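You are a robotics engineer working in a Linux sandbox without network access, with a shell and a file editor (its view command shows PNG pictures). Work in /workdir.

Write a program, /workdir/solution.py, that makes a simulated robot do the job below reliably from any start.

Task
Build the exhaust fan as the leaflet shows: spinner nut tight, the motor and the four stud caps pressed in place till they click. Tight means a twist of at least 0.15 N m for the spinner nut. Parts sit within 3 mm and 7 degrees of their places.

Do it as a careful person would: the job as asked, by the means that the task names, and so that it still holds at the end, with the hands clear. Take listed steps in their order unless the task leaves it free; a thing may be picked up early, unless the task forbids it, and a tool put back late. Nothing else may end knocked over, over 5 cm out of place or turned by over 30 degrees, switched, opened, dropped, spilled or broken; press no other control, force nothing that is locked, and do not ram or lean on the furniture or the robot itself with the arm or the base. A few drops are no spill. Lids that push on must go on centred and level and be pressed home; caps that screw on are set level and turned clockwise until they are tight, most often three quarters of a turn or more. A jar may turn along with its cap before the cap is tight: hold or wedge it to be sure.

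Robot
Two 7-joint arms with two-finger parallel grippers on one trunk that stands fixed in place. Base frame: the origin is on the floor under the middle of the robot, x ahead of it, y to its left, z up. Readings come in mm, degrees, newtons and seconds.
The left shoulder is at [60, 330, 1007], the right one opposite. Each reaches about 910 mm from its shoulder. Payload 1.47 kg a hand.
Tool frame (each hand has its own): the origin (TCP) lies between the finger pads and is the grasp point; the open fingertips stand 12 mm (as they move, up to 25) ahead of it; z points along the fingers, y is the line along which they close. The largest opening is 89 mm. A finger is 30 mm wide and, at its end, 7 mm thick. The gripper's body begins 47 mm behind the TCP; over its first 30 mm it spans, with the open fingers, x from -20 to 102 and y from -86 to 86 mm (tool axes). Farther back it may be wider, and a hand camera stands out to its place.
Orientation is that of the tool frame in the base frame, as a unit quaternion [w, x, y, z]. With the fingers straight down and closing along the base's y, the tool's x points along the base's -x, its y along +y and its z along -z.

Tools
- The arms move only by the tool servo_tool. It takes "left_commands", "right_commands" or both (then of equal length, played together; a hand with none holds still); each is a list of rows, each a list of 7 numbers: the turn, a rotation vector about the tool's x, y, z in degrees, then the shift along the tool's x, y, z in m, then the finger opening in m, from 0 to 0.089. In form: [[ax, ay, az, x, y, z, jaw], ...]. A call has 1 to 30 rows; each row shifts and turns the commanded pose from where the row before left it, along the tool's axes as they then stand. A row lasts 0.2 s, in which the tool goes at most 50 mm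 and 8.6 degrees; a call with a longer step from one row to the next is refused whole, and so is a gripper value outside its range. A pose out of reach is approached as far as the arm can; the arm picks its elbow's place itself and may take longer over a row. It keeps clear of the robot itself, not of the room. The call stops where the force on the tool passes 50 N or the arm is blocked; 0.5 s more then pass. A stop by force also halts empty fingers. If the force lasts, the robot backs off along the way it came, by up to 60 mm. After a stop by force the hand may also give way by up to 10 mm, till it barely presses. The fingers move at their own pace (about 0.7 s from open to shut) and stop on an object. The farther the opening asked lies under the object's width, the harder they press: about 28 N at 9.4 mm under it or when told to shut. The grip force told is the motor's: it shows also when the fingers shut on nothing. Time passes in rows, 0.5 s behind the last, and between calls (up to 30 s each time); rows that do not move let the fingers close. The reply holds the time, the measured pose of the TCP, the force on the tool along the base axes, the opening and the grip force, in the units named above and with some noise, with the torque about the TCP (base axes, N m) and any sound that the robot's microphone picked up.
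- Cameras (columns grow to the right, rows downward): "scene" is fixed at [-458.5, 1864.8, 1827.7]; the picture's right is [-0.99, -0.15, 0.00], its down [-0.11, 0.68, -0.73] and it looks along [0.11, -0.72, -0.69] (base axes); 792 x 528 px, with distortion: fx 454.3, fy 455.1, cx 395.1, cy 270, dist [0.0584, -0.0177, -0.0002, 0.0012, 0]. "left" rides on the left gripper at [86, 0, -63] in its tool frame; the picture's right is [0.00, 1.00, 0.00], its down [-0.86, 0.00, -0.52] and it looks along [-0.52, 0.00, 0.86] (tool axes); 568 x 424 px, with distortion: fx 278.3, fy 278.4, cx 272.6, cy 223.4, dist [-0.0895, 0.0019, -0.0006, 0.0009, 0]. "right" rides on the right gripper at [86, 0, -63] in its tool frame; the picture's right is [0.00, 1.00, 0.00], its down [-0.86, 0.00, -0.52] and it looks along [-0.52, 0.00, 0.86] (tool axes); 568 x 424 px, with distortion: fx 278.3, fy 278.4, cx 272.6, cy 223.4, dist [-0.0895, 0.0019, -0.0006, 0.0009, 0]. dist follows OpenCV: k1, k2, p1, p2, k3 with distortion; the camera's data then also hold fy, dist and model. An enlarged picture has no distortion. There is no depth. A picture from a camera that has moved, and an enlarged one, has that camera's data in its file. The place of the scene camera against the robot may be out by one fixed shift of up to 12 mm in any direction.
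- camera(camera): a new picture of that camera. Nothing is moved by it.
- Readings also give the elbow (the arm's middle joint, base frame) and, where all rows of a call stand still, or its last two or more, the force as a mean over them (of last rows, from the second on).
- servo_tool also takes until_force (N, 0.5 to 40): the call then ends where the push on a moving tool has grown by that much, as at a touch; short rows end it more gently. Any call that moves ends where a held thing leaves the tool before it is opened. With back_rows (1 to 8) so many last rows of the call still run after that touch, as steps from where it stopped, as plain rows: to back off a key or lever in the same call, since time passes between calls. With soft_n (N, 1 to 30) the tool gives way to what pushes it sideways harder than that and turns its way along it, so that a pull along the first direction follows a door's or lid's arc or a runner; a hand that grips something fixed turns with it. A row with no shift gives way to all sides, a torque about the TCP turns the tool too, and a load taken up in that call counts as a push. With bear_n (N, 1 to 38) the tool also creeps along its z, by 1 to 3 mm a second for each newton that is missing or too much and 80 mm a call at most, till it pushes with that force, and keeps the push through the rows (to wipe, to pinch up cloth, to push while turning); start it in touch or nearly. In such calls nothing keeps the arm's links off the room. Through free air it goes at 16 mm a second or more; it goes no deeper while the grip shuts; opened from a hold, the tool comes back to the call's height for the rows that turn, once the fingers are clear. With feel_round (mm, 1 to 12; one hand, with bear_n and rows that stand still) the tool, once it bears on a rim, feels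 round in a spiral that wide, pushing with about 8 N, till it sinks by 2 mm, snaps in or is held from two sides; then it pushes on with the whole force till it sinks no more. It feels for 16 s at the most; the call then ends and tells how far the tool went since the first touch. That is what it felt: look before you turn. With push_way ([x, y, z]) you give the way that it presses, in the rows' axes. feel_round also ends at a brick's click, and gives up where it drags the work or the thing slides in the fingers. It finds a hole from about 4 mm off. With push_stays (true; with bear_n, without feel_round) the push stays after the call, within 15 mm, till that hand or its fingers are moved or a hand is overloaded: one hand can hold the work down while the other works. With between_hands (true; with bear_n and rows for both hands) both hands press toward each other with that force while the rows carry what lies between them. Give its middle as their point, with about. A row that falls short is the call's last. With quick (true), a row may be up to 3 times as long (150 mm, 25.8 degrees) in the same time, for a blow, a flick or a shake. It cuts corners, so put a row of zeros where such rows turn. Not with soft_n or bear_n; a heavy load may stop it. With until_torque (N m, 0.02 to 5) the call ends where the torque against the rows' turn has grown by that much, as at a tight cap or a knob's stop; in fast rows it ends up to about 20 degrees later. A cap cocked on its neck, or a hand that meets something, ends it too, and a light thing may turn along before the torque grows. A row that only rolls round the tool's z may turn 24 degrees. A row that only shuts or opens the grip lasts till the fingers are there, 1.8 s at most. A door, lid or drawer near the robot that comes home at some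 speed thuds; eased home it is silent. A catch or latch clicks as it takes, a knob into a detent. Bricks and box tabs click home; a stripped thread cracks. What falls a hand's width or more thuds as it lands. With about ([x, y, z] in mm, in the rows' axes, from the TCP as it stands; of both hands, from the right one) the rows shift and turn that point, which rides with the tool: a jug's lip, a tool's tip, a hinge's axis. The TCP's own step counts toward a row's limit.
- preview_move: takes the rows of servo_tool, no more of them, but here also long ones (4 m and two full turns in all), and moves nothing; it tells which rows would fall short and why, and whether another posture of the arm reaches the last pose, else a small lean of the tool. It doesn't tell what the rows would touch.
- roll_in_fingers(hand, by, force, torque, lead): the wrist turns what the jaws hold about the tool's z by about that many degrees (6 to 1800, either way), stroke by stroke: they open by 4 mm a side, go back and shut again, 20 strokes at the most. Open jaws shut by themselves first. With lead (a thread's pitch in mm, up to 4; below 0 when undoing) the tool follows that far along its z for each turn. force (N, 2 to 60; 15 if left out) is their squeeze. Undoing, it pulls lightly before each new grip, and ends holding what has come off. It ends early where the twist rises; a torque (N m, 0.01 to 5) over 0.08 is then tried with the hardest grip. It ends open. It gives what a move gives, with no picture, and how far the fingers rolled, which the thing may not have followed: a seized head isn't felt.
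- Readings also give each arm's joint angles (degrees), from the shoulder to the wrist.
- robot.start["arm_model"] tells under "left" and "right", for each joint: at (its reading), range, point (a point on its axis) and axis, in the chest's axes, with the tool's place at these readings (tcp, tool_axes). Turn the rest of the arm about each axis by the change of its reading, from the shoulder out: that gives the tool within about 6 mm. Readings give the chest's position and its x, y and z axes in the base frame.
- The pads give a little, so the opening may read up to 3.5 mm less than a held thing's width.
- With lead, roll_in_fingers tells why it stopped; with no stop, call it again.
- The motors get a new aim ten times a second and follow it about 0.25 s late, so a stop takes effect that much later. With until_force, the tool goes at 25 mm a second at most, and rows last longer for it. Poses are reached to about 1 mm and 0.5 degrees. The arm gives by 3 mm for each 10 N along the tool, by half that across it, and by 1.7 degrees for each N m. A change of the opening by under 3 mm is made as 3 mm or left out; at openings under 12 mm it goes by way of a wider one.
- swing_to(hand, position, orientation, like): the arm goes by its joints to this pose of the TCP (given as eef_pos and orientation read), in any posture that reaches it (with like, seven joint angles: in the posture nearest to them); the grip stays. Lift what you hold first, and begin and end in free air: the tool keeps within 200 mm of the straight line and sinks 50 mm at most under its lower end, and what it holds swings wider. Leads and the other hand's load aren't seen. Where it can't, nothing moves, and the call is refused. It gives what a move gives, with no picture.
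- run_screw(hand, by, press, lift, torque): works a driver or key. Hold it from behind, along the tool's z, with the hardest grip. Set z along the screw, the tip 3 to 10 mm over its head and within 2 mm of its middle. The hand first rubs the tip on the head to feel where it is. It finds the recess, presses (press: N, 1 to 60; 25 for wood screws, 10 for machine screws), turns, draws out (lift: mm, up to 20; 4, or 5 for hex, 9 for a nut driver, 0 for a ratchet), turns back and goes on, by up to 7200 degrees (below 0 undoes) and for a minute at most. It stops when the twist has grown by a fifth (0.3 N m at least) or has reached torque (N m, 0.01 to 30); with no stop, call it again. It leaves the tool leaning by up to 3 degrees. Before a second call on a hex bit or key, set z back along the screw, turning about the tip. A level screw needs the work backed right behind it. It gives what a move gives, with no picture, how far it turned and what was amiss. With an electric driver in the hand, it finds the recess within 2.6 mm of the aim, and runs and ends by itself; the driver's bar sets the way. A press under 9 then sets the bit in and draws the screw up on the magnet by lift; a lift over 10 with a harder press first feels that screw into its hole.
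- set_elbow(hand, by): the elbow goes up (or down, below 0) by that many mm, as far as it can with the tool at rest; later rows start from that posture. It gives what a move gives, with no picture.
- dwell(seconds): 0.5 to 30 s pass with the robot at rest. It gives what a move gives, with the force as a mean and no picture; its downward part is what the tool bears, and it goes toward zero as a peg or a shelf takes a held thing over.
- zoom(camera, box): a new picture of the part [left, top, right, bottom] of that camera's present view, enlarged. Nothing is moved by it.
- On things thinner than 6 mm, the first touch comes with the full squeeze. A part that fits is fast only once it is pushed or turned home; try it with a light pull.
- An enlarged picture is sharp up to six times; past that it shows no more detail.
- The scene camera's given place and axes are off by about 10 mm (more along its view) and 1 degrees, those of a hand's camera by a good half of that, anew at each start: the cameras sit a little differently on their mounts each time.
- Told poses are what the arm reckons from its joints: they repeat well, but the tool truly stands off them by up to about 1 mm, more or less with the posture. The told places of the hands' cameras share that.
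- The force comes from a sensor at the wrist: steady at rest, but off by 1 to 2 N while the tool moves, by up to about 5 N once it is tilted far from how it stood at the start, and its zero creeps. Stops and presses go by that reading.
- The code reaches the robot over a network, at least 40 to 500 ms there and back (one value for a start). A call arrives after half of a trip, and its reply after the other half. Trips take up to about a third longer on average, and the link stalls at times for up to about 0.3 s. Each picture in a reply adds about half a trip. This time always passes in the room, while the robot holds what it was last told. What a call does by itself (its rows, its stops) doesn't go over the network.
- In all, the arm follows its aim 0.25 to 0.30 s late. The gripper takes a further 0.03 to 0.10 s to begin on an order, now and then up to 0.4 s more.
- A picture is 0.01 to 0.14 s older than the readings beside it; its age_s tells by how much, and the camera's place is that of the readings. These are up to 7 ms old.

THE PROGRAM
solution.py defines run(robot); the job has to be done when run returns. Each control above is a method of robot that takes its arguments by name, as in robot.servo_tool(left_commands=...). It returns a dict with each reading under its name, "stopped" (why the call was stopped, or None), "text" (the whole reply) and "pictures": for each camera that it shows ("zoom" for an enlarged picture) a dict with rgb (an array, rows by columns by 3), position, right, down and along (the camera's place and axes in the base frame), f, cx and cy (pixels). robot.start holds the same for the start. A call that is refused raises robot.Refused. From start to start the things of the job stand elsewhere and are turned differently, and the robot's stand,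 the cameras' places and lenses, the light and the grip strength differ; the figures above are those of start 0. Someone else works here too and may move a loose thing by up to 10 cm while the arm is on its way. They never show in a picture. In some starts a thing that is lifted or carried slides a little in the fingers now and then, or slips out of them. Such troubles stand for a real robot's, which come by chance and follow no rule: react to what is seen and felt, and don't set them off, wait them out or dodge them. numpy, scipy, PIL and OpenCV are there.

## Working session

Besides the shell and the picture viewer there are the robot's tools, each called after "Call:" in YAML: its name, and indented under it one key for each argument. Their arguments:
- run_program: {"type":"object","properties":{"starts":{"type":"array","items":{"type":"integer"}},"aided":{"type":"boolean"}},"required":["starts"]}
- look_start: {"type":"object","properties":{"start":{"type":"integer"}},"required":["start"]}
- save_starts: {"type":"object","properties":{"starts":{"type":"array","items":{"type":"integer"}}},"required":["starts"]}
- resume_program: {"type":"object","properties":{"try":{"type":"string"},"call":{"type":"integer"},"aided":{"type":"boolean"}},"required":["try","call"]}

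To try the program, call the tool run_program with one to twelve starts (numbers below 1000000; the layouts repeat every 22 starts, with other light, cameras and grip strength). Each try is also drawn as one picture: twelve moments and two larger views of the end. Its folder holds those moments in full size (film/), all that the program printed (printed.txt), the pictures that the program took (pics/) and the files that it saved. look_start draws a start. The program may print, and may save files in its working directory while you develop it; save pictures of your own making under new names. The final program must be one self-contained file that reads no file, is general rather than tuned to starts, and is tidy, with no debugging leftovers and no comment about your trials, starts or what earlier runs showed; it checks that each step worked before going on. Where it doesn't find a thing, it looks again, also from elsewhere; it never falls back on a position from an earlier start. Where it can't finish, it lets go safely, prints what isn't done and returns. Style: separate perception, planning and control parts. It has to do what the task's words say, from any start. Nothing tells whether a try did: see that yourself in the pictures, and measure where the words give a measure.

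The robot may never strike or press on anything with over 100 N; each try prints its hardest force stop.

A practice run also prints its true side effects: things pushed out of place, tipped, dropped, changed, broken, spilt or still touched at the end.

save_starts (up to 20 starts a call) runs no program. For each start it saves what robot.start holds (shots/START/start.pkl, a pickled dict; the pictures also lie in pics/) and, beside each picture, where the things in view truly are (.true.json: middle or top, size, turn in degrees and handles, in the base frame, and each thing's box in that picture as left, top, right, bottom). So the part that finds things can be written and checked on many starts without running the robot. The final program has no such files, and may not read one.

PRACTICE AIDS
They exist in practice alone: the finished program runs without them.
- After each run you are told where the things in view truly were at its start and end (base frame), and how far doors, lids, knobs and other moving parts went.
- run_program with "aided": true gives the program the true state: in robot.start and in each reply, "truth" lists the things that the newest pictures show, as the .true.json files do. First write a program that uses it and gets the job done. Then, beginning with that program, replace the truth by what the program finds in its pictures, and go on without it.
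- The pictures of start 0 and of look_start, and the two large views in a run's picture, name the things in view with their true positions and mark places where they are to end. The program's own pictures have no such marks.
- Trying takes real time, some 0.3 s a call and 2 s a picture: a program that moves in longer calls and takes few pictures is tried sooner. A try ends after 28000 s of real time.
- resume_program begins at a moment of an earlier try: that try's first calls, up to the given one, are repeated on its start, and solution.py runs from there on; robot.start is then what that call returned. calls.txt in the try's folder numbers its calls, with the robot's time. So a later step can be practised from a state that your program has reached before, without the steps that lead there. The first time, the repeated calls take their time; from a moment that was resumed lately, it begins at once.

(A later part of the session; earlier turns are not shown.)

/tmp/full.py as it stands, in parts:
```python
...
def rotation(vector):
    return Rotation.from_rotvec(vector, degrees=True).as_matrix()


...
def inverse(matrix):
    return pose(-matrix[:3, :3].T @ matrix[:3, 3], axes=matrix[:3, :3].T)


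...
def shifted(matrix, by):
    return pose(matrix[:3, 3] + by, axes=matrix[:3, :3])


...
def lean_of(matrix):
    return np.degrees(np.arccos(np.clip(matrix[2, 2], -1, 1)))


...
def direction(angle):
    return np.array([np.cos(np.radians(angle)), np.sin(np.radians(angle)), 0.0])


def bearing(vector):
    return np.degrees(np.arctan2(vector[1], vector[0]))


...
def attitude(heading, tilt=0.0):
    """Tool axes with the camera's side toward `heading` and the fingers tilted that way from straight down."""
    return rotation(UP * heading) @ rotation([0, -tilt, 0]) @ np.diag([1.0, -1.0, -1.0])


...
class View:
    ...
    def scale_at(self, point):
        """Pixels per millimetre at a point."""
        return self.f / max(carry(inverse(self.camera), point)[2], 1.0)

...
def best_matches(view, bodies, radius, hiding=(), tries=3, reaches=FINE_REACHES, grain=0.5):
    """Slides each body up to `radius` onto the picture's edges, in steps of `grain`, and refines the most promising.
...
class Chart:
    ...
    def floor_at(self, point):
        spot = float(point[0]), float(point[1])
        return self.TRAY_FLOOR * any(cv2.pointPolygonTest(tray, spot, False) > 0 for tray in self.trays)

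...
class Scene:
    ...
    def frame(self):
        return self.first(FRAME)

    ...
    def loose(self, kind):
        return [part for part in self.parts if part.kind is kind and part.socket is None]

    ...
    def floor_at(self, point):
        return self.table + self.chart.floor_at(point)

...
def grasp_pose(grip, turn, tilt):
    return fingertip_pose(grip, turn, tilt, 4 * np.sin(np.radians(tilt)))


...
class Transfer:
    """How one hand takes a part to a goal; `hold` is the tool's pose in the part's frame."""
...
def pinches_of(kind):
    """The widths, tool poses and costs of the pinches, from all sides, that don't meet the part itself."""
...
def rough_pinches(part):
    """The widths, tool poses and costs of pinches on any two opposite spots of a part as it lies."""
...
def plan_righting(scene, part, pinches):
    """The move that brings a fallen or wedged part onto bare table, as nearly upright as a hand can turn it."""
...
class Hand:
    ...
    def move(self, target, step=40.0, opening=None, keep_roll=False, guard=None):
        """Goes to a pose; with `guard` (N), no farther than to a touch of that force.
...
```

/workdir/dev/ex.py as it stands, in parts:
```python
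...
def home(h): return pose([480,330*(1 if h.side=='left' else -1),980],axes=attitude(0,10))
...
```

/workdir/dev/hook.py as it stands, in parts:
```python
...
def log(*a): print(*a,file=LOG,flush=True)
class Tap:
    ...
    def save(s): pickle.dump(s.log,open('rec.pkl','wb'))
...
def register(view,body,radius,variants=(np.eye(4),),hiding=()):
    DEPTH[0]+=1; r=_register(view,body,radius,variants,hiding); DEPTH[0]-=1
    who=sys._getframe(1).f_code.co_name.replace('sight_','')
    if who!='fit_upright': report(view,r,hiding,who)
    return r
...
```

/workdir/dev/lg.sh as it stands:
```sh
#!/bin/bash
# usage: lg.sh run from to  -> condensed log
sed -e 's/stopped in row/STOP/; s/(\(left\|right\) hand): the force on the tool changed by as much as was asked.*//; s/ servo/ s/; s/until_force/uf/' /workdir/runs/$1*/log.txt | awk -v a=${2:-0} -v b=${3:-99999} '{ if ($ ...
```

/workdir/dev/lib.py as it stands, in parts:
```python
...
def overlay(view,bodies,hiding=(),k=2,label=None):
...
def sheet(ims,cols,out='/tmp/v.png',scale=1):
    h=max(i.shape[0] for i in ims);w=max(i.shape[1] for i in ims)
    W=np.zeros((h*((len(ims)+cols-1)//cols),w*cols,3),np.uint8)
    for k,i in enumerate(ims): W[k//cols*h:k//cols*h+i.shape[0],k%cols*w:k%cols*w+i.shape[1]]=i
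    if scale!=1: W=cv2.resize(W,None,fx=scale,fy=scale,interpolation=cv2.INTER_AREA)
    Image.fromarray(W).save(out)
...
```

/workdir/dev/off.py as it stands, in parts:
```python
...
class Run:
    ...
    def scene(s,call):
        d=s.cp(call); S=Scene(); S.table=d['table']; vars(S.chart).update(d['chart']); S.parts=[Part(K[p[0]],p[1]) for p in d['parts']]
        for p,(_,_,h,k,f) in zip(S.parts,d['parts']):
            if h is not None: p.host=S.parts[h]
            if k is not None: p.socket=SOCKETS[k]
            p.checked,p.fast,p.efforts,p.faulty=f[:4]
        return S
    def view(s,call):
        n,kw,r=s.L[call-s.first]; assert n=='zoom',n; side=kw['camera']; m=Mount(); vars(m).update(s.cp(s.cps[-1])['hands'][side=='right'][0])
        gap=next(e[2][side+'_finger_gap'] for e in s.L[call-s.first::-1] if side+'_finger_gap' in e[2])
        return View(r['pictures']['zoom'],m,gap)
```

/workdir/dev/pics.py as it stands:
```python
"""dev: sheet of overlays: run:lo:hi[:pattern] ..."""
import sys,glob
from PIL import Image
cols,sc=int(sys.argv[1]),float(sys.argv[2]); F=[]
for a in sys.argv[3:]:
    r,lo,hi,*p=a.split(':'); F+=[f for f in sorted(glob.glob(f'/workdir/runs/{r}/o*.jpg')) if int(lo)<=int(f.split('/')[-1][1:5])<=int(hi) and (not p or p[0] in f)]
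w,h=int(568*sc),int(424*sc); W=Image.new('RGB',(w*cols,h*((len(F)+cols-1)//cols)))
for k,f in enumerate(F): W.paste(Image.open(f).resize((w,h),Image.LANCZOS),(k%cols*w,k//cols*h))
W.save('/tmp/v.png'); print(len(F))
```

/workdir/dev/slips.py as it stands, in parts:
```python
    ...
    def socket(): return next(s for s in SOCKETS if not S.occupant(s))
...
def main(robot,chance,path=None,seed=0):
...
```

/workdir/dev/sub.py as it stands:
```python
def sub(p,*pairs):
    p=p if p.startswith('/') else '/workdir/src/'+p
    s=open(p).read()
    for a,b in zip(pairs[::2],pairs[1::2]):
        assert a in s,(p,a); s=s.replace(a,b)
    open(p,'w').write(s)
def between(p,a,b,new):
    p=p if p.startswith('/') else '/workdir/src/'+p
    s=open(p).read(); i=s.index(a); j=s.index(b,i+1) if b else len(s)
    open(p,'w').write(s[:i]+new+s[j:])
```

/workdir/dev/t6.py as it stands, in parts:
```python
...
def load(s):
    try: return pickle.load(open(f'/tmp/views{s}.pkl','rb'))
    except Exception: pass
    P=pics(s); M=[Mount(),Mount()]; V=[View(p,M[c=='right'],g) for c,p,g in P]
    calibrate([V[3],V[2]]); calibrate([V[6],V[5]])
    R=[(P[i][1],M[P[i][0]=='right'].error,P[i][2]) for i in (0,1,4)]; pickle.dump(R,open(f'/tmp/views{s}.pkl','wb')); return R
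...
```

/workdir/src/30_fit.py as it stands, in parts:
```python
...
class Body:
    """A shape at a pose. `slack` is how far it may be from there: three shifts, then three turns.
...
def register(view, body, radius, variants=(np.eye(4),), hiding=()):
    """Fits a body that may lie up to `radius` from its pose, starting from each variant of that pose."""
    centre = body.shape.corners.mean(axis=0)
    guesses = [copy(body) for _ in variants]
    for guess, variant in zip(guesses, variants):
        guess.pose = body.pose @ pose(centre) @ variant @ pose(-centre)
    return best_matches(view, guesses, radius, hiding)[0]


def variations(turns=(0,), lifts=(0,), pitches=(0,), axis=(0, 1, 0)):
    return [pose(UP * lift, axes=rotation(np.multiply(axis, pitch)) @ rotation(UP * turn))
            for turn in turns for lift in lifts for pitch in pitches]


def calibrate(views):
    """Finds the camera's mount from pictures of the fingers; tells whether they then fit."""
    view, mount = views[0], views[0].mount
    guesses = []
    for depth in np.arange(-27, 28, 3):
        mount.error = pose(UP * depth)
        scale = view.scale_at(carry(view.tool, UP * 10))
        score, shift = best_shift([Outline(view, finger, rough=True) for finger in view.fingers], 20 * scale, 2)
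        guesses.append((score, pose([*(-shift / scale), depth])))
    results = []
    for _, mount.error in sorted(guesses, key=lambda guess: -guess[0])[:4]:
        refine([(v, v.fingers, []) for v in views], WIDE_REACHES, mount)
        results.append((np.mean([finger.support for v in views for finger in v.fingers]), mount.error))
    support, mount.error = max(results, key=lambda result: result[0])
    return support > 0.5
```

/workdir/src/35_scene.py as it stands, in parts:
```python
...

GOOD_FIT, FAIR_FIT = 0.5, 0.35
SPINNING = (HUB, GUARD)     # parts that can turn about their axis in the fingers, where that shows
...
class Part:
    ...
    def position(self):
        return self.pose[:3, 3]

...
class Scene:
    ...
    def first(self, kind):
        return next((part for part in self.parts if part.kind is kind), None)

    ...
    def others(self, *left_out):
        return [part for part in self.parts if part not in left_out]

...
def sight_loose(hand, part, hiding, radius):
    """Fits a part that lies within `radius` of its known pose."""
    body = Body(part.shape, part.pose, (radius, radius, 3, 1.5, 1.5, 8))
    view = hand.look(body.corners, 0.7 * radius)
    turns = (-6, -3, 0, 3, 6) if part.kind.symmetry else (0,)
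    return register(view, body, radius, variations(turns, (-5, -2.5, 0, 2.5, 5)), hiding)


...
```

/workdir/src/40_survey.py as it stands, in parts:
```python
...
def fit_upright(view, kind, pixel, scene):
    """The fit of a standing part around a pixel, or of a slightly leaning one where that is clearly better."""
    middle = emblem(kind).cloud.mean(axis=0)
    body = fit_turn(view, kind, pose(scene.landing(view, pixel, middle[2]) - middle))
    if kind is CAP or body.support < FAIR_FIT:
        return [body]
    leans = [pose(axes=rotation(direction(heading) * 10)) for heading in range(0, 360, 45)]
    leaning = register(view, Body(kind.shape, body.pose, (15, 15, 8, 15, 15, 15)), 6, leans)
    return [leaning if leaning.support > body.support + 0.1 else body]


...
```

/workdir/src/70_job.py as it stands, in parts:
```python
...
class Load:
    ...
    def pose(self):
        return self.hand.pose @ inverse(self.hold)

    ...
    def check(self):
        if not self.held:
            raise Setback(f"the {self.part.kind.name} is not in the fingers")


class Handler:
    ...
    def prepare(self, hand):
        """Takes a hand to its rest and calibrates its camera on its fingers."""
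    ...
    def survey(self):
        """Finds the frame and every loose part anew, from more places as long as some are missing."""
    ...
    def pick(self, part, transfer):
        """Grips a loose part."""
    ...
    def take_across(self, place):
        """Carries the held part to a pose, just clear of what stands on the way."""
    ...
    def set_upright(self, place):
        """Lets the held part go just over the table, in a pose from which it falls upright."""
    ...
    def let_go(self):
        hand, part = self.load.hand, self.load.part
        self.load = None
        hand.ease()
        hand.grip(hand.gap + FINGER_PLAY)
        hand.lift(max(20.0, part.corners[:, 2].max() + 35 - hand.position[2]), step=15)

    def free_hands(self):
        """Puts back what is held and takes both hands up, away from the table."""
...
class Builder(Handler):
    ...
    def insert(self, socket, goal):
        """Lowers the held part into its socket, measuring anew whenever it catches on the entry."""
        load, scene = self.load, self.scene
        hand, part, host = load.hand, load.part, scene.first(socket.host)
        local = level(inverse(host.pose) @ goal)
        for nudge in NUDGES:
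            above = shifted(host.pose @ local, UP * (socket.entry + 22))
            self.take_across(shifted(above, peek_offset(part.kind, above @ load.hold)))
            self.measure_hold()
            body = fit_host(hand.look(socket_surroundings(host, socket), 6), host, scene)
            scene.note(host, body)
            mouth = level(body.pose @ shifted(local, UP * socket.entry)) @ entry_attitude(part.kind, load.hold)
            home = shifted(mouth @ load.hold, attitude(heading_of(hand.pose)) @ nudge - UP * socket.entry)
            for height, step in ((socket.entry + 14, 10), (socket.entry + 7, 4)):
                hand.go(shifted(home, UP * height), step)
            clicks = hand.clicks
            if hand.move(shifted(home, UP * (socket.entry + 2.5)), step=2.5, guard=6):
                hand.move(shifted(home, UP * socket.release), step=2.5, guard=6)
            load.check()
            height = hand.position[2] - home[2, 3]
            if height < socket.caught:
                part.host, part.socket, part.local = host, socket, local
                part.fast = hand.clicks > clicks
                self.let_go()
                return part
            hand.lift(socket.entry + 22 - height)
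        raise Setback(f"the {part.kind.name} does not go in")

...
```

View /tmp/v.png

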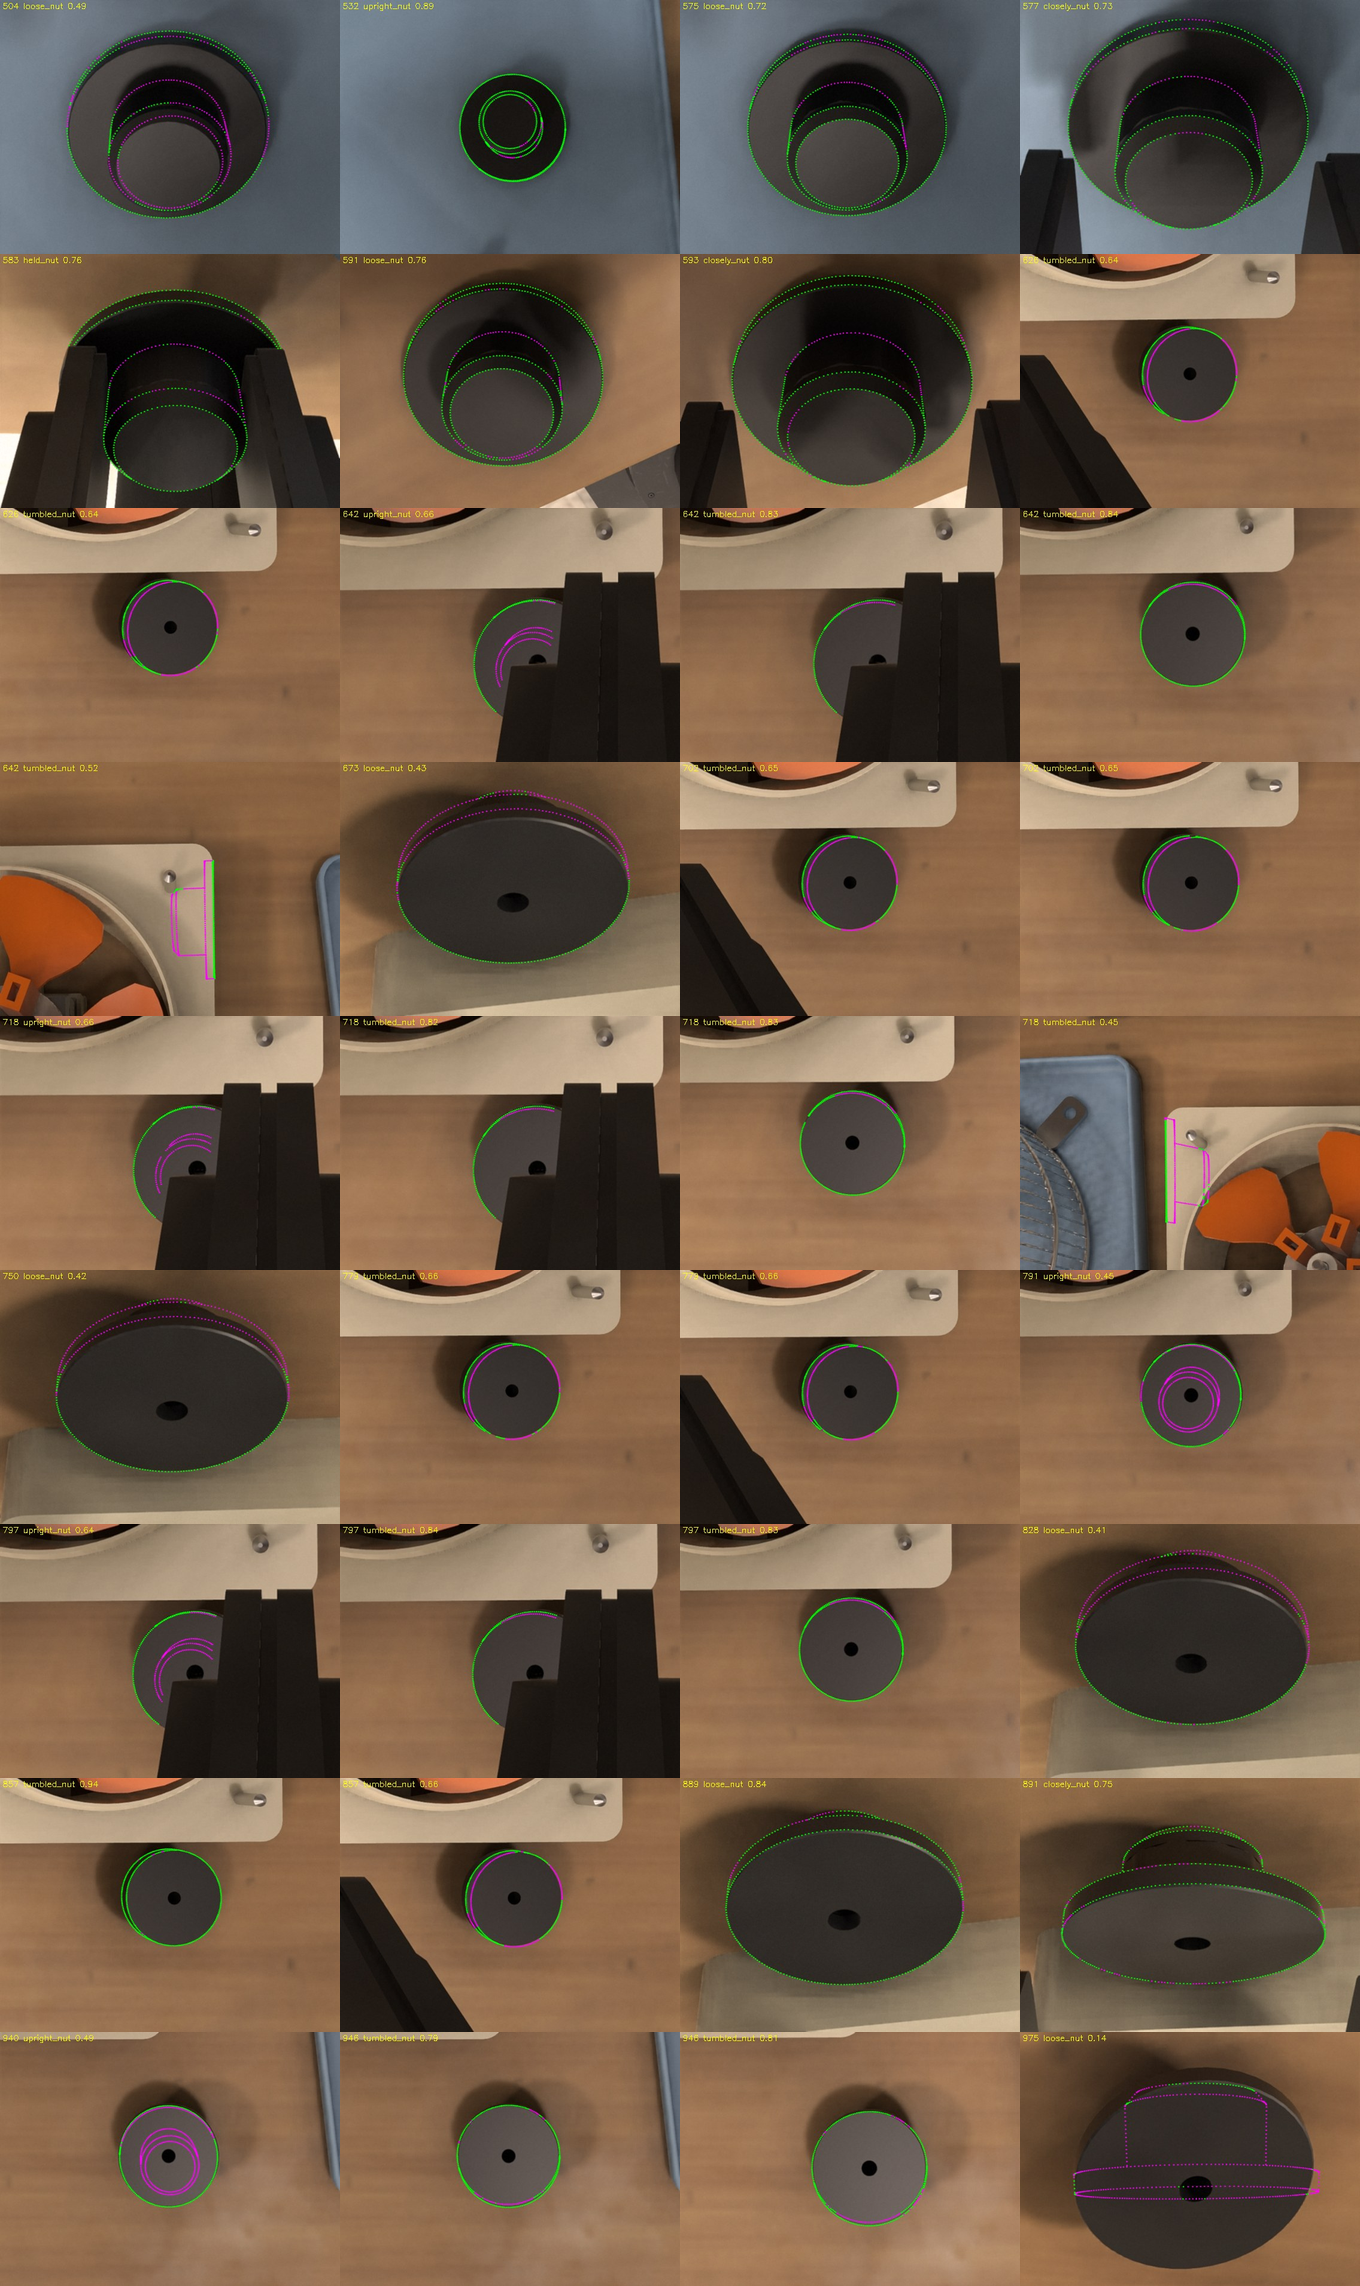

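```bash
cd /workdir; awk '{ if ($1 ~ /^[0-9]+$/) n=$1; if (n>=227 && n<=331) print }' runs/033_start4/log.txt | grep "SEE\|INSERT\|PICK\|STOP\|stopped" | sed -e 's/stopped in row.*/STOP/' | cut -c1-150; python dev/pics.py 4 0.6 033_start4:258:325:held 033_start4:258:275:host
```

```text
PICK right vane [643. -18. 748.] lean 21 cost 1.8 tilt 21 width 11 
       SEE loose vane 0.85 [640.77, -18.74, 746.77] yaw -110.8 lean 20.8 d [-2.3, -0.4, -1.0, -0.1, 0.1, 0.1]
       SEE closely vane 0.93 [640.7, -18.66, 746.7] yaw -110.9 lean 20.7 d [-0.1, 0.1, -0.1, -0.1, -0.0, -0.1]
       SEE held vane 0.81 [532.98, 67.3, 759.75] yaw -90.2 lean 4.9 d [0.1, 0.3, -0.4, 5.1, 0.1, -0.4]
PICK left vane [532.  66. 742.] lean 21 cost 4.1 tilt 21 width 11 
       SEE loose vane 0.98 [533.52, 67.95, 742.26] yaw -89.7 lean 21.0 d [1.1, 1.8, -0.2, -0.2, 0.0, 0.7]
       SEE closely vane 0.97 [533.87, 67.51, 742.53] yaw -89.7 lean 20.8 d [0.4, -0.4, 0.3, -0.1, -0.1, -0.0]
       SEE held vane 0.85 [730.81, 140.34, 807.42] yaw -16.9 lean 0.5 d [-0.3, -0.0, 0.2, 0.8, -0.2, 0.2]
       SEE fit_host hub 0.78 [723.01, 181.94, 768.99] yaw -89.2 lean 2.5 d [-0.4, -0.2, -0.1, 2.5, -0.3, 5.5]
 261  347.1 l servo 2 {'until_force': 6} [732.3, 179.0, 817.9] h-17.8 t0.7 F [-0.4, -0.6, 0.3] M [0.1, -0.06, 0.01] g 10.5 STOP
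INSERT vane 2 MISS ahead 0.39 left -0.16 up 10.3 heading -18
       SEE held vane 0.86 [731.01, 139.55, 806.34] yaw -17.1 lean 0.4 d [0.0, 0.0, -0.0, 0.1, -0.0, -0.1]
       SEE fit_host hub 0.77 [723.35, 182.12, 768.97] yaw -90.0 lean 2.2 d [0.3, 0.2, -0.1, 2.2, 0.0, 0.8]
 271  357.5 l servo 3 {'until_force': 6} [732.2, 178.5, 818.9] h-17.9 t0.8 F [-0.4, -0.3, 0.5] M [0.05, -0.04, 0.03] g 10.5 STOP
INSERT vane 2 MISS ahead 0.35 left -0.41 up 11.8 heading -18
       SEE held vane 0.87 [729.89, 139.11, 806.01] yaw -18.1 lean 0.2 d [-0.0, 0.1, -0.0, 0.1, 0.1, -0.1]
       SEE fit_host hub 0.78 [722.94, 182.3, 768.96] yaw -90.2 lean 2.2 d [-0.4, 0.2, -0.1, 2.2, 0.4, 2.7]
INSERT vane 2 MISS ahead -0.53 left -0.52 up 8.9 heading -18
       SEE held vane 0.89 [730.38, 139.45, 806.46] yaw -18.7 lean 0.5 d [0.1, 0.0, 0.0, 0.1, -0.1, -0.1]
       SEE fit_host hub 0.76 [722.92, 181.86, 768.92] yaw -93.0 lean 1.9 d [-0.0, -0.4, -0.2, 1.9, 0.2, 9.2]
 291  378.2 l servo 4 {'until_force': 6} [731.9, 178.3, 818.9] h-21.3 t0.3 F [-0.6, 0.2, 0.5] M [0.03, 0.05, 0.01] g 10.5 STOP
INSERT vane 2 MISS ahead 0.56 left 0.04 up 11.6 heading -21
       SEE held vane 0.85 [727.76, 139.27, 807.09] yaw -20.7 lean 0.3 d [0.0, 0.1, 0.0, 0.1, -0.0, -0.0]
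       SEE fit_host hub 0.78 [722.76, 181.8, 768.96] yaw -93.9 lean 2.2 d [-0.2, -0.1, -0.1, 2.1, 0.4, 10.2]
INSERT vane 2 MISS ahead 0.69 left -0.75 up 11.6 heading -22
       SEE held vane 0.83 [726.96, 138.93, 806.54] yaw -22.0 lean 0.3 d [0.0, 0.1, -0.0, 0.1, -0.1, -0.1]
       SEE fit_host hub 0.77 [722.67, 181.73, 768.93] yaw -93.3 lean 1.6 d [-0.1, -0.1, -0.1, 1.6, 0.3, 3.6]
INSERT vane 2 MISS ahead 0.59 left 1.00 up 9.2 heading -22
       SEE held vane 0.85 [727.13, 139.42, 805.7] yaw -21.5 lean 0.3 d [-0.0, -0.0, -0.0, -0.1, 0.1, -0.2]
       SEE fit_host hub 0.78 [722.98, 182.02, 768.83] yaw -91.0 lean 1.9 d [0.3, 0.3, -0.3, 1.9, -0.3, 3.7]
INSERT vane 2 in ahead 0.12 left 0.53 up 8.7 heading -19
       SEE fit_host frame 0.90 [723.41, 181.39, 740.37] yaw -89.7 lean 0.1 d [0.4, -0.6, 0.3, -0.1, -0.1, 0.1]
       SEE fit_host hub 0.83 [723.06, 181.91, 769.21] yaw -94.6 lean 2.2 d [-0.4, 0.5, -0.2, 2.0, 0.8, -1.1]
       SEE fit_seated vane 0.95 [741.25, 174.24, 773.04] yaw -22.6 lean 5.0 d [-0.3, 0.0, -0.3, 3.7, 3.4, 0.0]
PICK right vane [ 599. -145.  745.] lean 3 cost 1.1 tilt 3 width 11 
7
```

View /tmp/v.png

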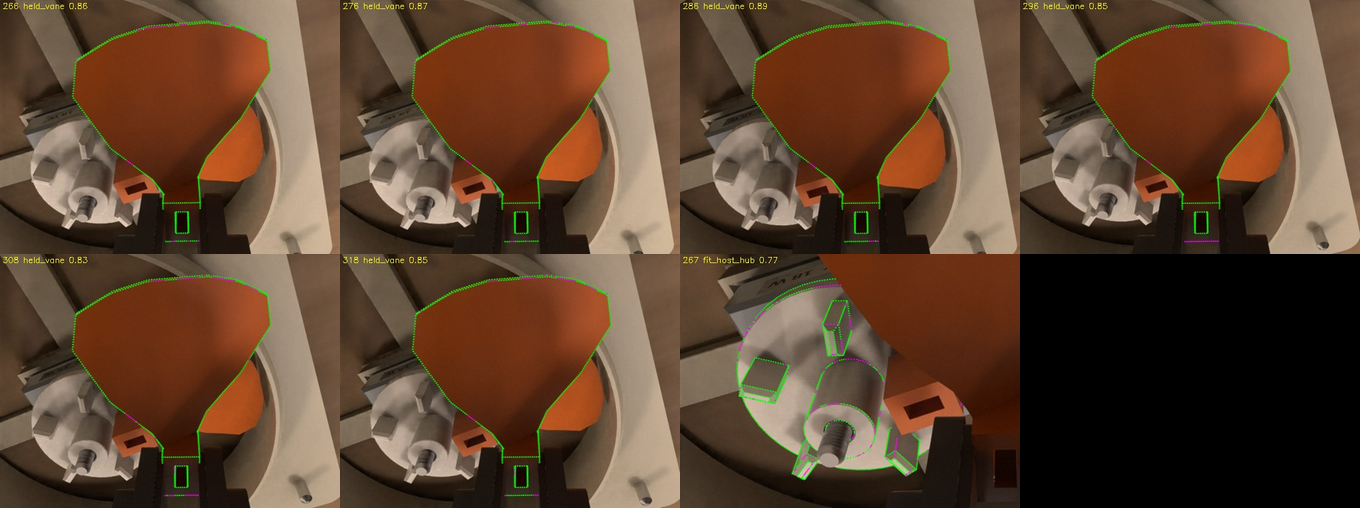

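```bash
cd /workdir; W=135 dev/lg.sh 033_start4 258 324 all | grep "uf\|INSERT"; echo; cat runs/02[679]*/log.txt runs/03*/log.txt | grep "^INSERT vane" | awk '{k=$4; u=$10; if(k=="in") a[int(u*2)/2]++; else b[int(u*2)/2]++} END{for(x=6;x<14;x+=.5) print x,a[x]+0,b[x]+0}' | tr '\n' ';'
```

```text
 259  344.3 l s 2 {'uf': 6} [732.2, 178.6, 822.6] h-17.2 t0.6 F [-0.1, -0.9, 0.3] M [0.13, -0.02, 0.02] g 10.5 
 260  345.7 l s 4 {'uf': 6} [732.4, 179.2, 818.5] h-17.2 t0.9 F [-2.4, 0.3, 4.6] M [0.04, 0.0, 0.02] g 10.5 
 261  347.1 l s 2 {'uf': 6} [732.3, 179.0, 817.9] h-17.8 t0.7 F [-0.4, -0.6, 0.3] M [0.1, -0.06, 0.01] g 10.5 STOP 2 
INSERT vane 2 MISS ahead 0.39 left -0.16 up 10.3 heading -18
 270  356.0 l s 3 {'uf': 6} [731.6, 178.0, 821.7] h-17.9 t0.9 F [-0.4, -0.9, -0.2] M [0.13, -0.07, 0.02] g 10.5 
 271  357.5 l s 3 {'uf': 6} [732.2, 178.5, 818.9] h-17.9 t0.8 F [-0.4, -0.3, 0.5] M [0.05, -0.04, 0.03] g 10.5 STOP 3 
INSERT vane 2 MISS ahead 0.35 left -0.41 up 11.8 heading -18
 280  366.3 l s 3 {'uf': 6} [730.7, 177.9, 822.2] h-18.3 t0.3 F [-0.3, -0.2, -0.1] M [0.04, -0.05, 0.02] g 10.5 
 281  367.5 l s 3 {'uf': 6} [730.7, 178.4, 816.1] h-18.3 t0.2 F [1.1, -1.1, 1.9] M [0.06, -0.05, 0.02] g 10.5 
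INSERT vane 2 MISS ahead -0.53 left -0.52 up 8.9 heading -18
 290  376.5 l s 2 {'uf': 6} [732.2, 178.5, 822.4] h-21.3 t0.3 F [0.2, -0.3, 0.2] M [0.05, 0.02, 0.02] g 10.5 
 291  378.2 l s 4 {'uf': 6} [731.9, 178.3, 818.9] h-21.3 t0.3 F [-0.6, 0.2, 0.5] M [0.03, 0.05, 0.01] g 10.5 STOP 4 
INSERT vane 2 MISS ahead 0.56 left 0.04 up 11.6 heading -21
 300  386.9 l s 3 {'uf': 6} [730.6, 176.7, 822.1] h-22.0 t0.3 F [-0.2, -0.4, 0.1] M [0.06, -0.04, 0.02] g 10.5 
 301  388.2 l s 3 {'uf': 6} [731.9, 176.8, 819.3] h-21.7 t0.8 F [-1.8, 0.3, 5.4] M [0.01, -0.03, 0.01] g 10.5 
 302  389.2 l s 2 {'uf': 6} [731.8, 176.8, 819.3] h-22.0 t0.4 F [-2.0, -0.4, 9.3] M [0.03, -0.08, 0.02] g 10.5 
INSERT vane 2 MISS ahead 0.69 left -0.75 up 11.6 heading -22
 312  398.8 l s 3 {'uf': 6} [731.8, 178.4, 821.3] h-21.4 t0.8 F [0.0, 0.1, -0.1] M [-0.02, -0.02, 0.01] g 10.5 
 313  400.0 l s 3 {'uf': 6} [731.9, 179.1, 816.0] h-21.6 t0.4 F [-2.0, -0.1, 3.5] M [0.08, 0.0, 0.02] g 10.5 
INSERT vane 2 MISS ahead 0.59 left 1.00 up 9.2 heading -22
 322  408.6 l s 2 {'uf': 6} [731.0, 179.6, 822.6] h-19.2 t0.6 F [0.0, -0.3, -0.3] M [0.05, 0.0, 0.02] g 10.5 
 323  410.0 l s 4 {'uf': 6} [731.9, 179.0, 816.0] h-19.2 t0.6 F [0.0, -0.4, 1.9] M [0.1, 0.0, 0.01] g 10.5 
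INSERT vane 2 in ahead 0.12 left 0.53 up 8.7 heading -19

6 0 0;6.5 4 0;7 23 0;7.5 32 0;8 28 0;8.5 6 2;9 3 10;9.5 2 4;10 0 2;10.5 0 6;11 0 1;11.5 0 4;12 0 0;12.5 0 0;13 0 0;13.5 0 0;
```

```bash
cd /workdir/dev; python - <<'E'
from sub import *
sub('70_job.py','''            if hand.move(shifted(home, UP * (socket.entry + 2.5)), step=2.5, guard=6):
                hand.move(shifted(home, UP * socket.release), step=2.5, guard=6)
            load.check()
            height = hand.position[2] - home[2, 3]
''','''            for aim in (socket.entry + 2.5, socket.release, socket.release - 1.2):
                arrived = hand.move(shifted(home, UP * aim), step=2.5, guard=6)
                height = hand.position[2] - home[2, 3]
                if not arrived or height < socket.caught:
                    break
            load.check()
''')
sub('40_survey.py','''    if kind is CAP or body.support < FAIR_FIT:
        return [body]
    leans = [pose(axes=rotation(direction(heading) * 10)) for heading in range(0, 360, 45)]
    leaning = register(view, Body(kind.shape, body.pose, (15, 15, 8, 15, 15, 15)), 6, leans)
    return [leaning if leaning.support > body.support + 0.1 else body]
''','''    return [body if kind is CAP or body.support < FAIR_FIT else best_lean(view, body, 10)]
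''')
sub('30_fit.py','''def calibrate(views):''','''def best_lean(view, body, step, hiding=()):
    """A fit, or one that leans about `step` away from it where that is clearly better."""
    leans = [pose(axes=rotation(direction(heading) * step)) for heading in range(0, 360, 45)]
    other = register(view, Body(body.shape, body.pose, (15, 15, 8, 15, 15, 15)), 6, leans, hiding)
    return other if other.support > body.support + 0.1 else body


def calibrate(views):''')
sub('35_scene.py','''    return register(view, body, radius, variations(turns, (-5, -2.5, 0, 2.5, 5)), hiding)
''','''    body = register(view, body, radius, variations(turns, (-5, -2.5, 0, 2.5, 5)), hiding)
    return body if body.support > CLEAR_FIT else best_lean(view, body, 3, hiding)
''','''GOOD_FIT, FAIR_FIT = 0.5, 0.35''','''CLEAR_FIT, GOOD_FIT, FAIR_FIT = 0.65, 0.5, 0.35''')
sub('/workdir/dev/hook.py',"if who!='fit_upright'","if who!='best_lean' or sys._getframe(2).f_code.co_name!='fit_upright'")
E
cat > t2_.py <<'E'
from off import *
R=Run('033_start4')
class H:
    def __init__(s,v): s.v=v
    def look(s,*a): return s.v
for call,cp in ((504,480),(673,667),(750,743),(828,822)):
    S=R.scene(cp); p=S.first(NUT); b=sight_loose(H(R.view(call)),p,S.others(p),12); print(call,round(b.support,2),b.pose[:3,3],lean_of(b.pose))
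E
python t2_.py; python lint.py; grep -h "CHECKPOINT stud cap 1" ../runs/027_start1[3-6]/log.txt; cat ../runs/02[679]*/log.txt ../runs/03*/log.txt | grep " SEE " | awk '$4<0.62 && $2!="fit_upright"{c[$2" "$3]++} {t[$2" "$3]++} END{for(k in c) print k,c[k],t[k]}'
```

```text
504 0.49 [ 724.57 -149.63  744.87] 2.0769189396871317
673 0.85 [594.53 129.86 757.67] 179.50509358995058
750 0.81 [594.47 129.95 757.01] 179.50270320029387
828 0.82 [594.5  129.88 757.36] 179.49997195766073
undefined []
unused []
unused attrs set()
CHECKPOINT stud cap 1 445
CHECKPOINT stud cap 1 482
CHECKPOINT stud cap 1 475
loose nut 5 11
closely hub 1 44
held cap 13 60
held vane 10 206
fit_seated vane 1 268
held guard 2 32
identify cap 3 176
held hub 2 76
identify nut 3 42
identify guard 5 43
identify vane 2 132
```

```bash
cd /workdir/dev; cat > t2_.py <<'E'
from off import *
import lib
R=Run('033_start4'); S=R.scene(480); p=S.first(NUT); v=R.view(504); print(p.pose[:3,3],lean_of(p.pose),v.scale_at(p.position))
def sh(t,b): print(t,round(b.support,2),b.pose[:3,3],round(lean_of(b.pose),1))
for lean in (1.5,.5):
    G=[Body(p.shape,p.pose,(12,12,3,lean,lean,8)) for _ in range(5)]
    for g,l in zip(G,(-5,-2.5,0,2.5,5)): g.pose=shifted(g.pose,UP*l)
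    for b in best_matches(v,G,12,tries=5): sh(lean,b)
b=best_matches(v,G,12)[0]
ims=[overlay(v,[b],k=1)]
for r in ((3,3,3,2.5),):
    G=[Body(p.shape,p.pose,(12,12,3,1.5,1.5,8)) for _ in range(5)]
    for g,l in zip(G,(-5,-2.5,0,2.5,5)): g.pose=shifted(g.pose,UP*l)
    for b in best_matches(v,G,12,tries=5,reaches=r): sh(r,b)
sheet(ims+[np.uint8(np.clip(v.image*2.2,0,255))],2)
E
python t2_.py; cat ../runs/02[679]*/log.txt ../runs/03*/log.txt | grep "SEE [a-z_]* nut" | awk '{print $2,$4}' | sort | awk '{a[$1]=a[$1]" "$2} END{for(k in a) print k,a[k]}' | cut -c1-200
```

```text
[ 723.89 -150.89  744.21] 0.24886260495071605 6.852836089361375
1.5 0.71 [ 722.69 -150.02  742.78] 0.3
1.5 0.58 [ 722.13 -150.08  742.18] 0.5
1.5 0.49 [ 724.56 -149.63  744.87] 2.1
1.5 0.49 [ 724.56 -149.63  744.87] 2.1
1.5 0.48 [ 724.56 -149.63  744.85] 2.1
0.5 0.72 [ 722.69 -150.02  742.78] 0.3
0.5 0.71 [ 722.39 -150.04  742.33] 0.4
0.5 0.49 [ 725.08 -149.47  745.86] 0.3
0.5 0.48 [ 725.05 -149.49  745.75] 0.3
0.5 0.48 [ 725.05 -149.48  745.77] 0.3
(3, 3, 3, 2.5) 0.72 [ 722.69 -150.02  742.78] 0.3
(3, 3, 3, 2.5) 0.62 [ 721.4  -150.46  740.8 ] 1.0
(3, 3, 3, 2.5) 0.49 [ 725.16 -149.39  746.17] 0.4
(3, 3, 3, 2.5) 0.48 [ 725.28 -149.38  746.38] 0.3
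(3, 3, 3, 2.5) 0.44 [ 724.27 -149.53  744.8 ] 0.9
identify  0.59 0.61 0.61 0.65 0.67 0.74 0.77 0.77 0.77 0.78 0.78 0.78 0.78 0.78 0.79 0.80 0.81 0.81 0.83 0.83 0.84 0.84 0.84 0.84 0.85 0.85 0.85 0.86 0.86 0.87 0.87 0.87 0.92 0.93 0.94 0.94 0.95 0.97 
closely  0.70 0.72 0.73 0.73 0.74 0.74 0.74 0.75 0.75 0.75 0.75 0.76 0.76 0.77 0.77 0.77 0.77 0.77 0.77 0.78 0.78 0.78 0.78 0.79 0.79 0.79 0.79 0.79 0.79 0.80 0.80 0.81 0.81 0.83 0.84
standing  0.69 0.70 0.72 0.72 0.72 0.73 0.74 0.75 0.75 0.76 0.76 0.76 0.77 0.78 0.78 0.79 0.79 0.79 0.79 0.80 0.80 0.80 0.80 0.81 0.81 0.81 0.83 0.83 0.83
loose  0.14 0.41 0.42 0.43 0.49 0.72 0.76 0.77 0.78 0.81 0.84
fit_seated  0.79 0.80 0.80 0.81 0.82 0.82 0.82 0.83 0.83 0.83 0.84 0.84 0.84 0.85 0.85 0.85 0.85 0.85 0.85 0.85 0.86 0.86 0.87 0.87 0.88 0.88 0.88 0.88 0.89 0.89
fit_upright  0.44 0.73 0.79 0.79 0.80 0.80 0.80 0.81 0.81 0.81 0.81 0.82 0.83
held  0.67 0.68 0.69 0.69 0.70 0.71 0.71 0.71 0.71 0.72 0.72 0.72 0.73 0.73 0.73 0.73 0.73 0.74 0.74 0.74 0.74 0.74 0.75 0.76 0.76 0.76 0.77 0.77 0.78 0.78 0.79 0.79 0.79 0.80 0.81 0.81 0.81
```

View /tmp/v.png

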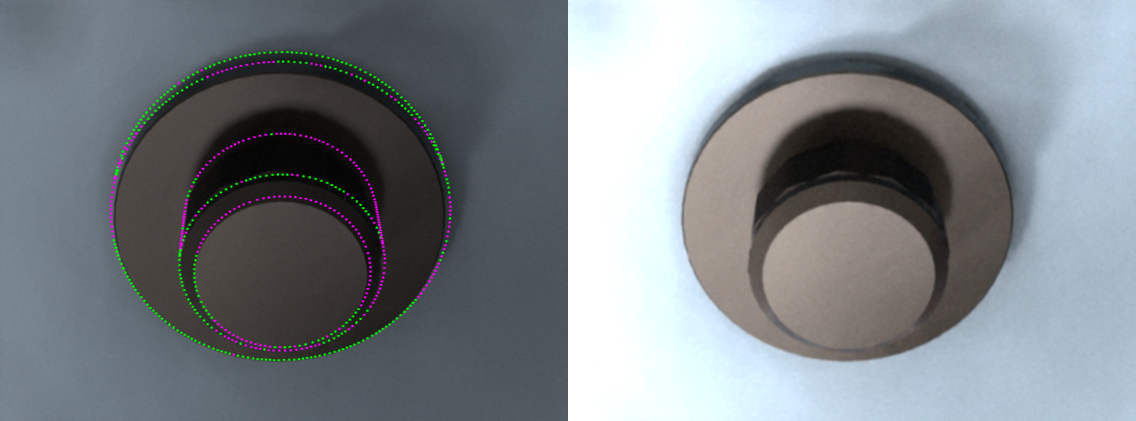

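```bash
cd /workdir/dev; python - <<'E'
from sub import *
sub('30_fit.py','''    return best_matches(view, guesses, radius, hiding)[0]''','''    return best_matches(view, guesses, radius, hiding, tries=5)[0]''')
E
grep "CHECKPOINT stud cap 1" ../runs/027_start*/log.txt; cat > /workdir/solution.py <<'E'
import sys; sys.path.insert(0,'/workdir/dev')
from slips import main
def run(robot): main(robot,dict(cap=1),'/workdir/runs/027_start13/cp_445.pkl',seed=1)
E
```

```text
../runs/027_start11/log.txt:CHECKPOINT stud cap 1 447
../runs/027_start12/log.txt:CHECKPOINT stud cap 1 620
../runs/027_start13/log.txt:CHECKPOINT stud cap 1 445
../runs/027_start15/log.txt:CHECKPOINT stud cap 1 482
../runs/027_start16/log.txt:CHECKPOINT stud cap 1 475
../runs/027_start17/log.txt:CHECKPOINT stud cap 1 595
../runs/027_start19/log.txt:CHECKPOINT stud cap 1 566
../runs/027_start20/log.txt:CHECKPOINT stud cap 1 469
../runs/027_start21/log.txt:CHECKPOINT stud cap 1 448
../runs/027_start22/log.txt:CHECKPOINT stud cap 1 441
```

```bash
cd /workdir/dev; cat > caps.py <<'E'
"""dev: lays the caps on their sides, then lets the program stand them up"""
from hook import *
def main(robot):
    tap=Tap(robot); B=Builder(tap); S=B.scene; rng=np.random.default_rng(int(abs(robot.start['left_eef_pos'][0]*977)))
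    try:
        for h in B.hands.values(): B.prepare(h)
        B.survey(); fy=S.frame.position[1]; caps=S.loose(CAP)
        spots=[caps[0].position[:2],caps[2].position[:2],(555,fy+rng.uniform(20,70)),(560,fy-rng.uniform(40,80))]
        for p,xy in zip([caps[0],caps[2],caps[1],caps[3]],spots):
            hold=inverse(p.pose)@pose(p.position,0)@grasp_pose(CAP.grips[0],0,0)
            B.pick(p,Transfer(0,'left',16,hold,p.pose))
            T=pose([*xy,0],axes=attitude(bearing(np.r_[xy,0]-SHOULDERS['left'])+rng.uniform(-60,60),56)); g=T@inverse(B.load.hold)
            g[:3,3]=[*xy,S.floor_at(xy)+26]; B.take_across(shifted(g,UP*60)); B.left.go(g@B.load.hold,10); p.local=g; B.let_go()
        for n in range(9):
            B.free_hands(); B.survey(); log('CAPS',[(p.position.round(0).tolist(),round(lean_of(p.pose))) for p in S.loose(CAP)])
            done=False
            for p in [p for p in S.loose(CAP) if lean_of(p.pose)>20]:
                tr=plan_righting(S,p,pinches_of(CAP)) or plan_righting(S,p,rough_pinches(p))
                if not tr: log('CAPS no way',p.position.round(0)); continue
                try: B.pick(p,tr); B.set_upright(tr.goal)
                except Setback as e: log('CAPS',e)
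                done=True; break
            if not done: break
        B.free_hands()
    finally: tap.save()
E
cat > /workdir/solution.py <<'E'
import sys; sys.path.insert(0,'/workdir/dev')
from caps import main as run
E
```

```text
(no output)
```

Call:
run_program:
  starts: [5,6]

```text
start 5: the program ran to its end; ended at 879 s after 650 calls; force stops 0; side effects: none; picture: runs/034_start5/film.png
truly, at the start (base frame, mm): exhaust fan frame middle [713.0, 62.0, 762.0], turned -94.0 degrees; blade hub middle [790.0, -261.0, 755.0], turned -96.0 degrees; orange fan vane middle [611.0, -144.0, 753.0], turned -96.0 degrees; orange fan vane middle [600.0, -243.0, 753.0], turned -96.0 degrees; orange fan vane middle [672.0, -151.0, 753.0], turned -96.0 degrees; orange fan vane middle [661.0, -250.0, 753.0], turned -96.0 degrees; orange fan vane middle [734.0, -157.0, 753.0], turned -96.0 degrees; wire guard middle [729.0, 328.0, 776.0], turned -99.0 degrees; square motor middle [802.0, -155.0, 772.0], turned -96.0 degrees; spinner nut middle [723.0, -253.0, 753.0], turned -96.0 degrees; stud cap middle [611.0, 423.0, 751.0], turned -99.0 degrees; stud cap middle [603.0, 374.0, 751.0], turned -99.0 degrees; stud cap middle [595.0, 325.0, 751.0], turned -99.0 degrees; stud cap middle [587.0, 275.0, 751.0], turned -99.0 degrees
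truly, at the end (base frame, mm): exhaust fan frame middle [713.0, 62.0, 762.0], turned -94.0 degrees; blade hub middle [790.0, -261.0, 755.0], turned -96.0 degrees; orange fan vane middle [611.0, -144.0, 753.0], turned -96.0 degrees; orange fan vane middle [600.0, -243.0, 753.0], turned -96.0 degrees; orange fan vane middle [672.0, -151.0, 753.0], turned -96.0 degrees; orange fan vane middle [661.0, -250.0, 753.0], turned -96.0 degrees; orange fan vane middle [734.0, -157.0, 753.0], turned -96.0 degrees; wire guard middle [729.0, 328.0, 776.0], turned -99.0 degrees; square motor middle [802.0, -155.0, 772.0], turned -96.0 degrees; spinner nut middle [723.0, -253.0, 753.0], turned -96.0 degrees; stud cap middle [525.0, 23.0, 747.0], turned 55.0 degrees; stud cap middle [492.0, 12.0, 747.0], turned -112.0 degrees; stud cap middle [517.0, -37.0, 747.0], turned -82.0 degrees; stud cap middle [560.0, 59.0, 747.0], turned -161.0 degrees; guard tray middle [698.0, 333.0, 746.0], turned -99.0 degrees; vane tray middle [704.0, -203.0, 747.0], turned -96.0 degrees

start 6: the program crashed; ended at 137 s after 101 calls; force stops 0; side effects: ex cap1 is still touched; picture: runs/034_start6/film.png
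truly, at the start (base frame, mm): exhaust fan frame middle [745.0, 182.0, 762.0], turned -94.0 degrees; blade hub middle [791.0, -157.0, 755.0], turned -94.0 degrees; orange fan vane middle [607.0, -47.0, 753.0], turned -94.0 degrees; orange fan vane middle [600.0, -147.0, 753.0], turned -94.0 degrees; orange fan vane middle [669.0, -52.0, 753.0], turned -94.0 degrees; orange fan vane middle [662.0, -151.0, 753.0], turned -94.0 degrees; orange fan vane middle [731.0, -56.0, 753.0], turned -94.0 degrees; wire guard middle [729.0, 428.0, 776.0], turned -92.0 degrees; square motor middle [799.0, -52.0, 772.0], turned -94.0 degrees; spinner nut middle [724.0, -152.0, 753.0], turned -94.0 degrees; stud cap middle [600.0, 507.0, 751.0], turned -92.0 degrees; stud cap middle [598.0, 457.0, 751.0], turned -92.0 degrees; stud cap middle [597.0, 407.0, 751.0], turned -92.0 degrees; stud cap middle [595.0, 357.0, 751.0], turned -92.0 degrees; guard tray middle [697.0, 429.0, 746.0], turned -92.0 degrees
truly, at the end (base frame, mm): exhaust fan frame middle [745.0, 182.0, 762.0], turned -94.0 degrees; blade hub middle [791.0, -157.0, 755.0], turned -94.0 degrees; orange fan vane middle [607.0, -47.0, 753.0], turned -94.0 degrees; orange fan vane middle [600.0, -147.0, 753.0], turned -94.0 degrees; orange fan vane middle [669.0, -52.0, 753.0], turned -94.0 degrees; orange fan vane middle [662.0, -151.0, 753.0], turned -94.0 degrees; orange fan vane middle [731.0, -56.0, 753.0], turned -94.0 degrees; wire guard middle [729.0, 428.0, 776.0], turned -92.0 degrees; square motor middle [799.0, -52.0, 772.0], turned -94.0 degrees; spinner nut middle [724.0, -152.0, 753.0], turned -94.0 degrees; stud cap middle [600.0, 508.0, 751.0], turned -93.0 degrees; stud cap middle [590.0,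 485.0, 753.0], turned -12.0 degrees; stud cap middle [595.0, 459.0, 752.0], turned -124.0 degrees; stud cap middle [502.0, 300.0, 748.0], turned -29.0 degrees; guard tray middle [697.0, 429.0, 746.0], turned -92.0 degrees; vane tray middle [703.0, -103.0, 747.0], turned -94.0 degrees
Traceback (most recent call last):
  File "/workdir/dev/caps.py", line 11, in main
    B.pick(p,Transfer(0,'left',16,hold,p.pose))
    ~~~~~~^^^^^^^^^^^^^^^^^^^^^^^^^^^^^^^^^^^^^
  File "/workdir/dev/hook.py", line 74, in g
    try: r=f(self,*a)
           ~^^^^^^^^^
  File "/tmp/built_1000.py", line 1780, in pick
    raise Setback(f"the fingers don't get down beside the {part.kind.name}")
lib.Setback: the fingers don't get down beside the stud cap
```

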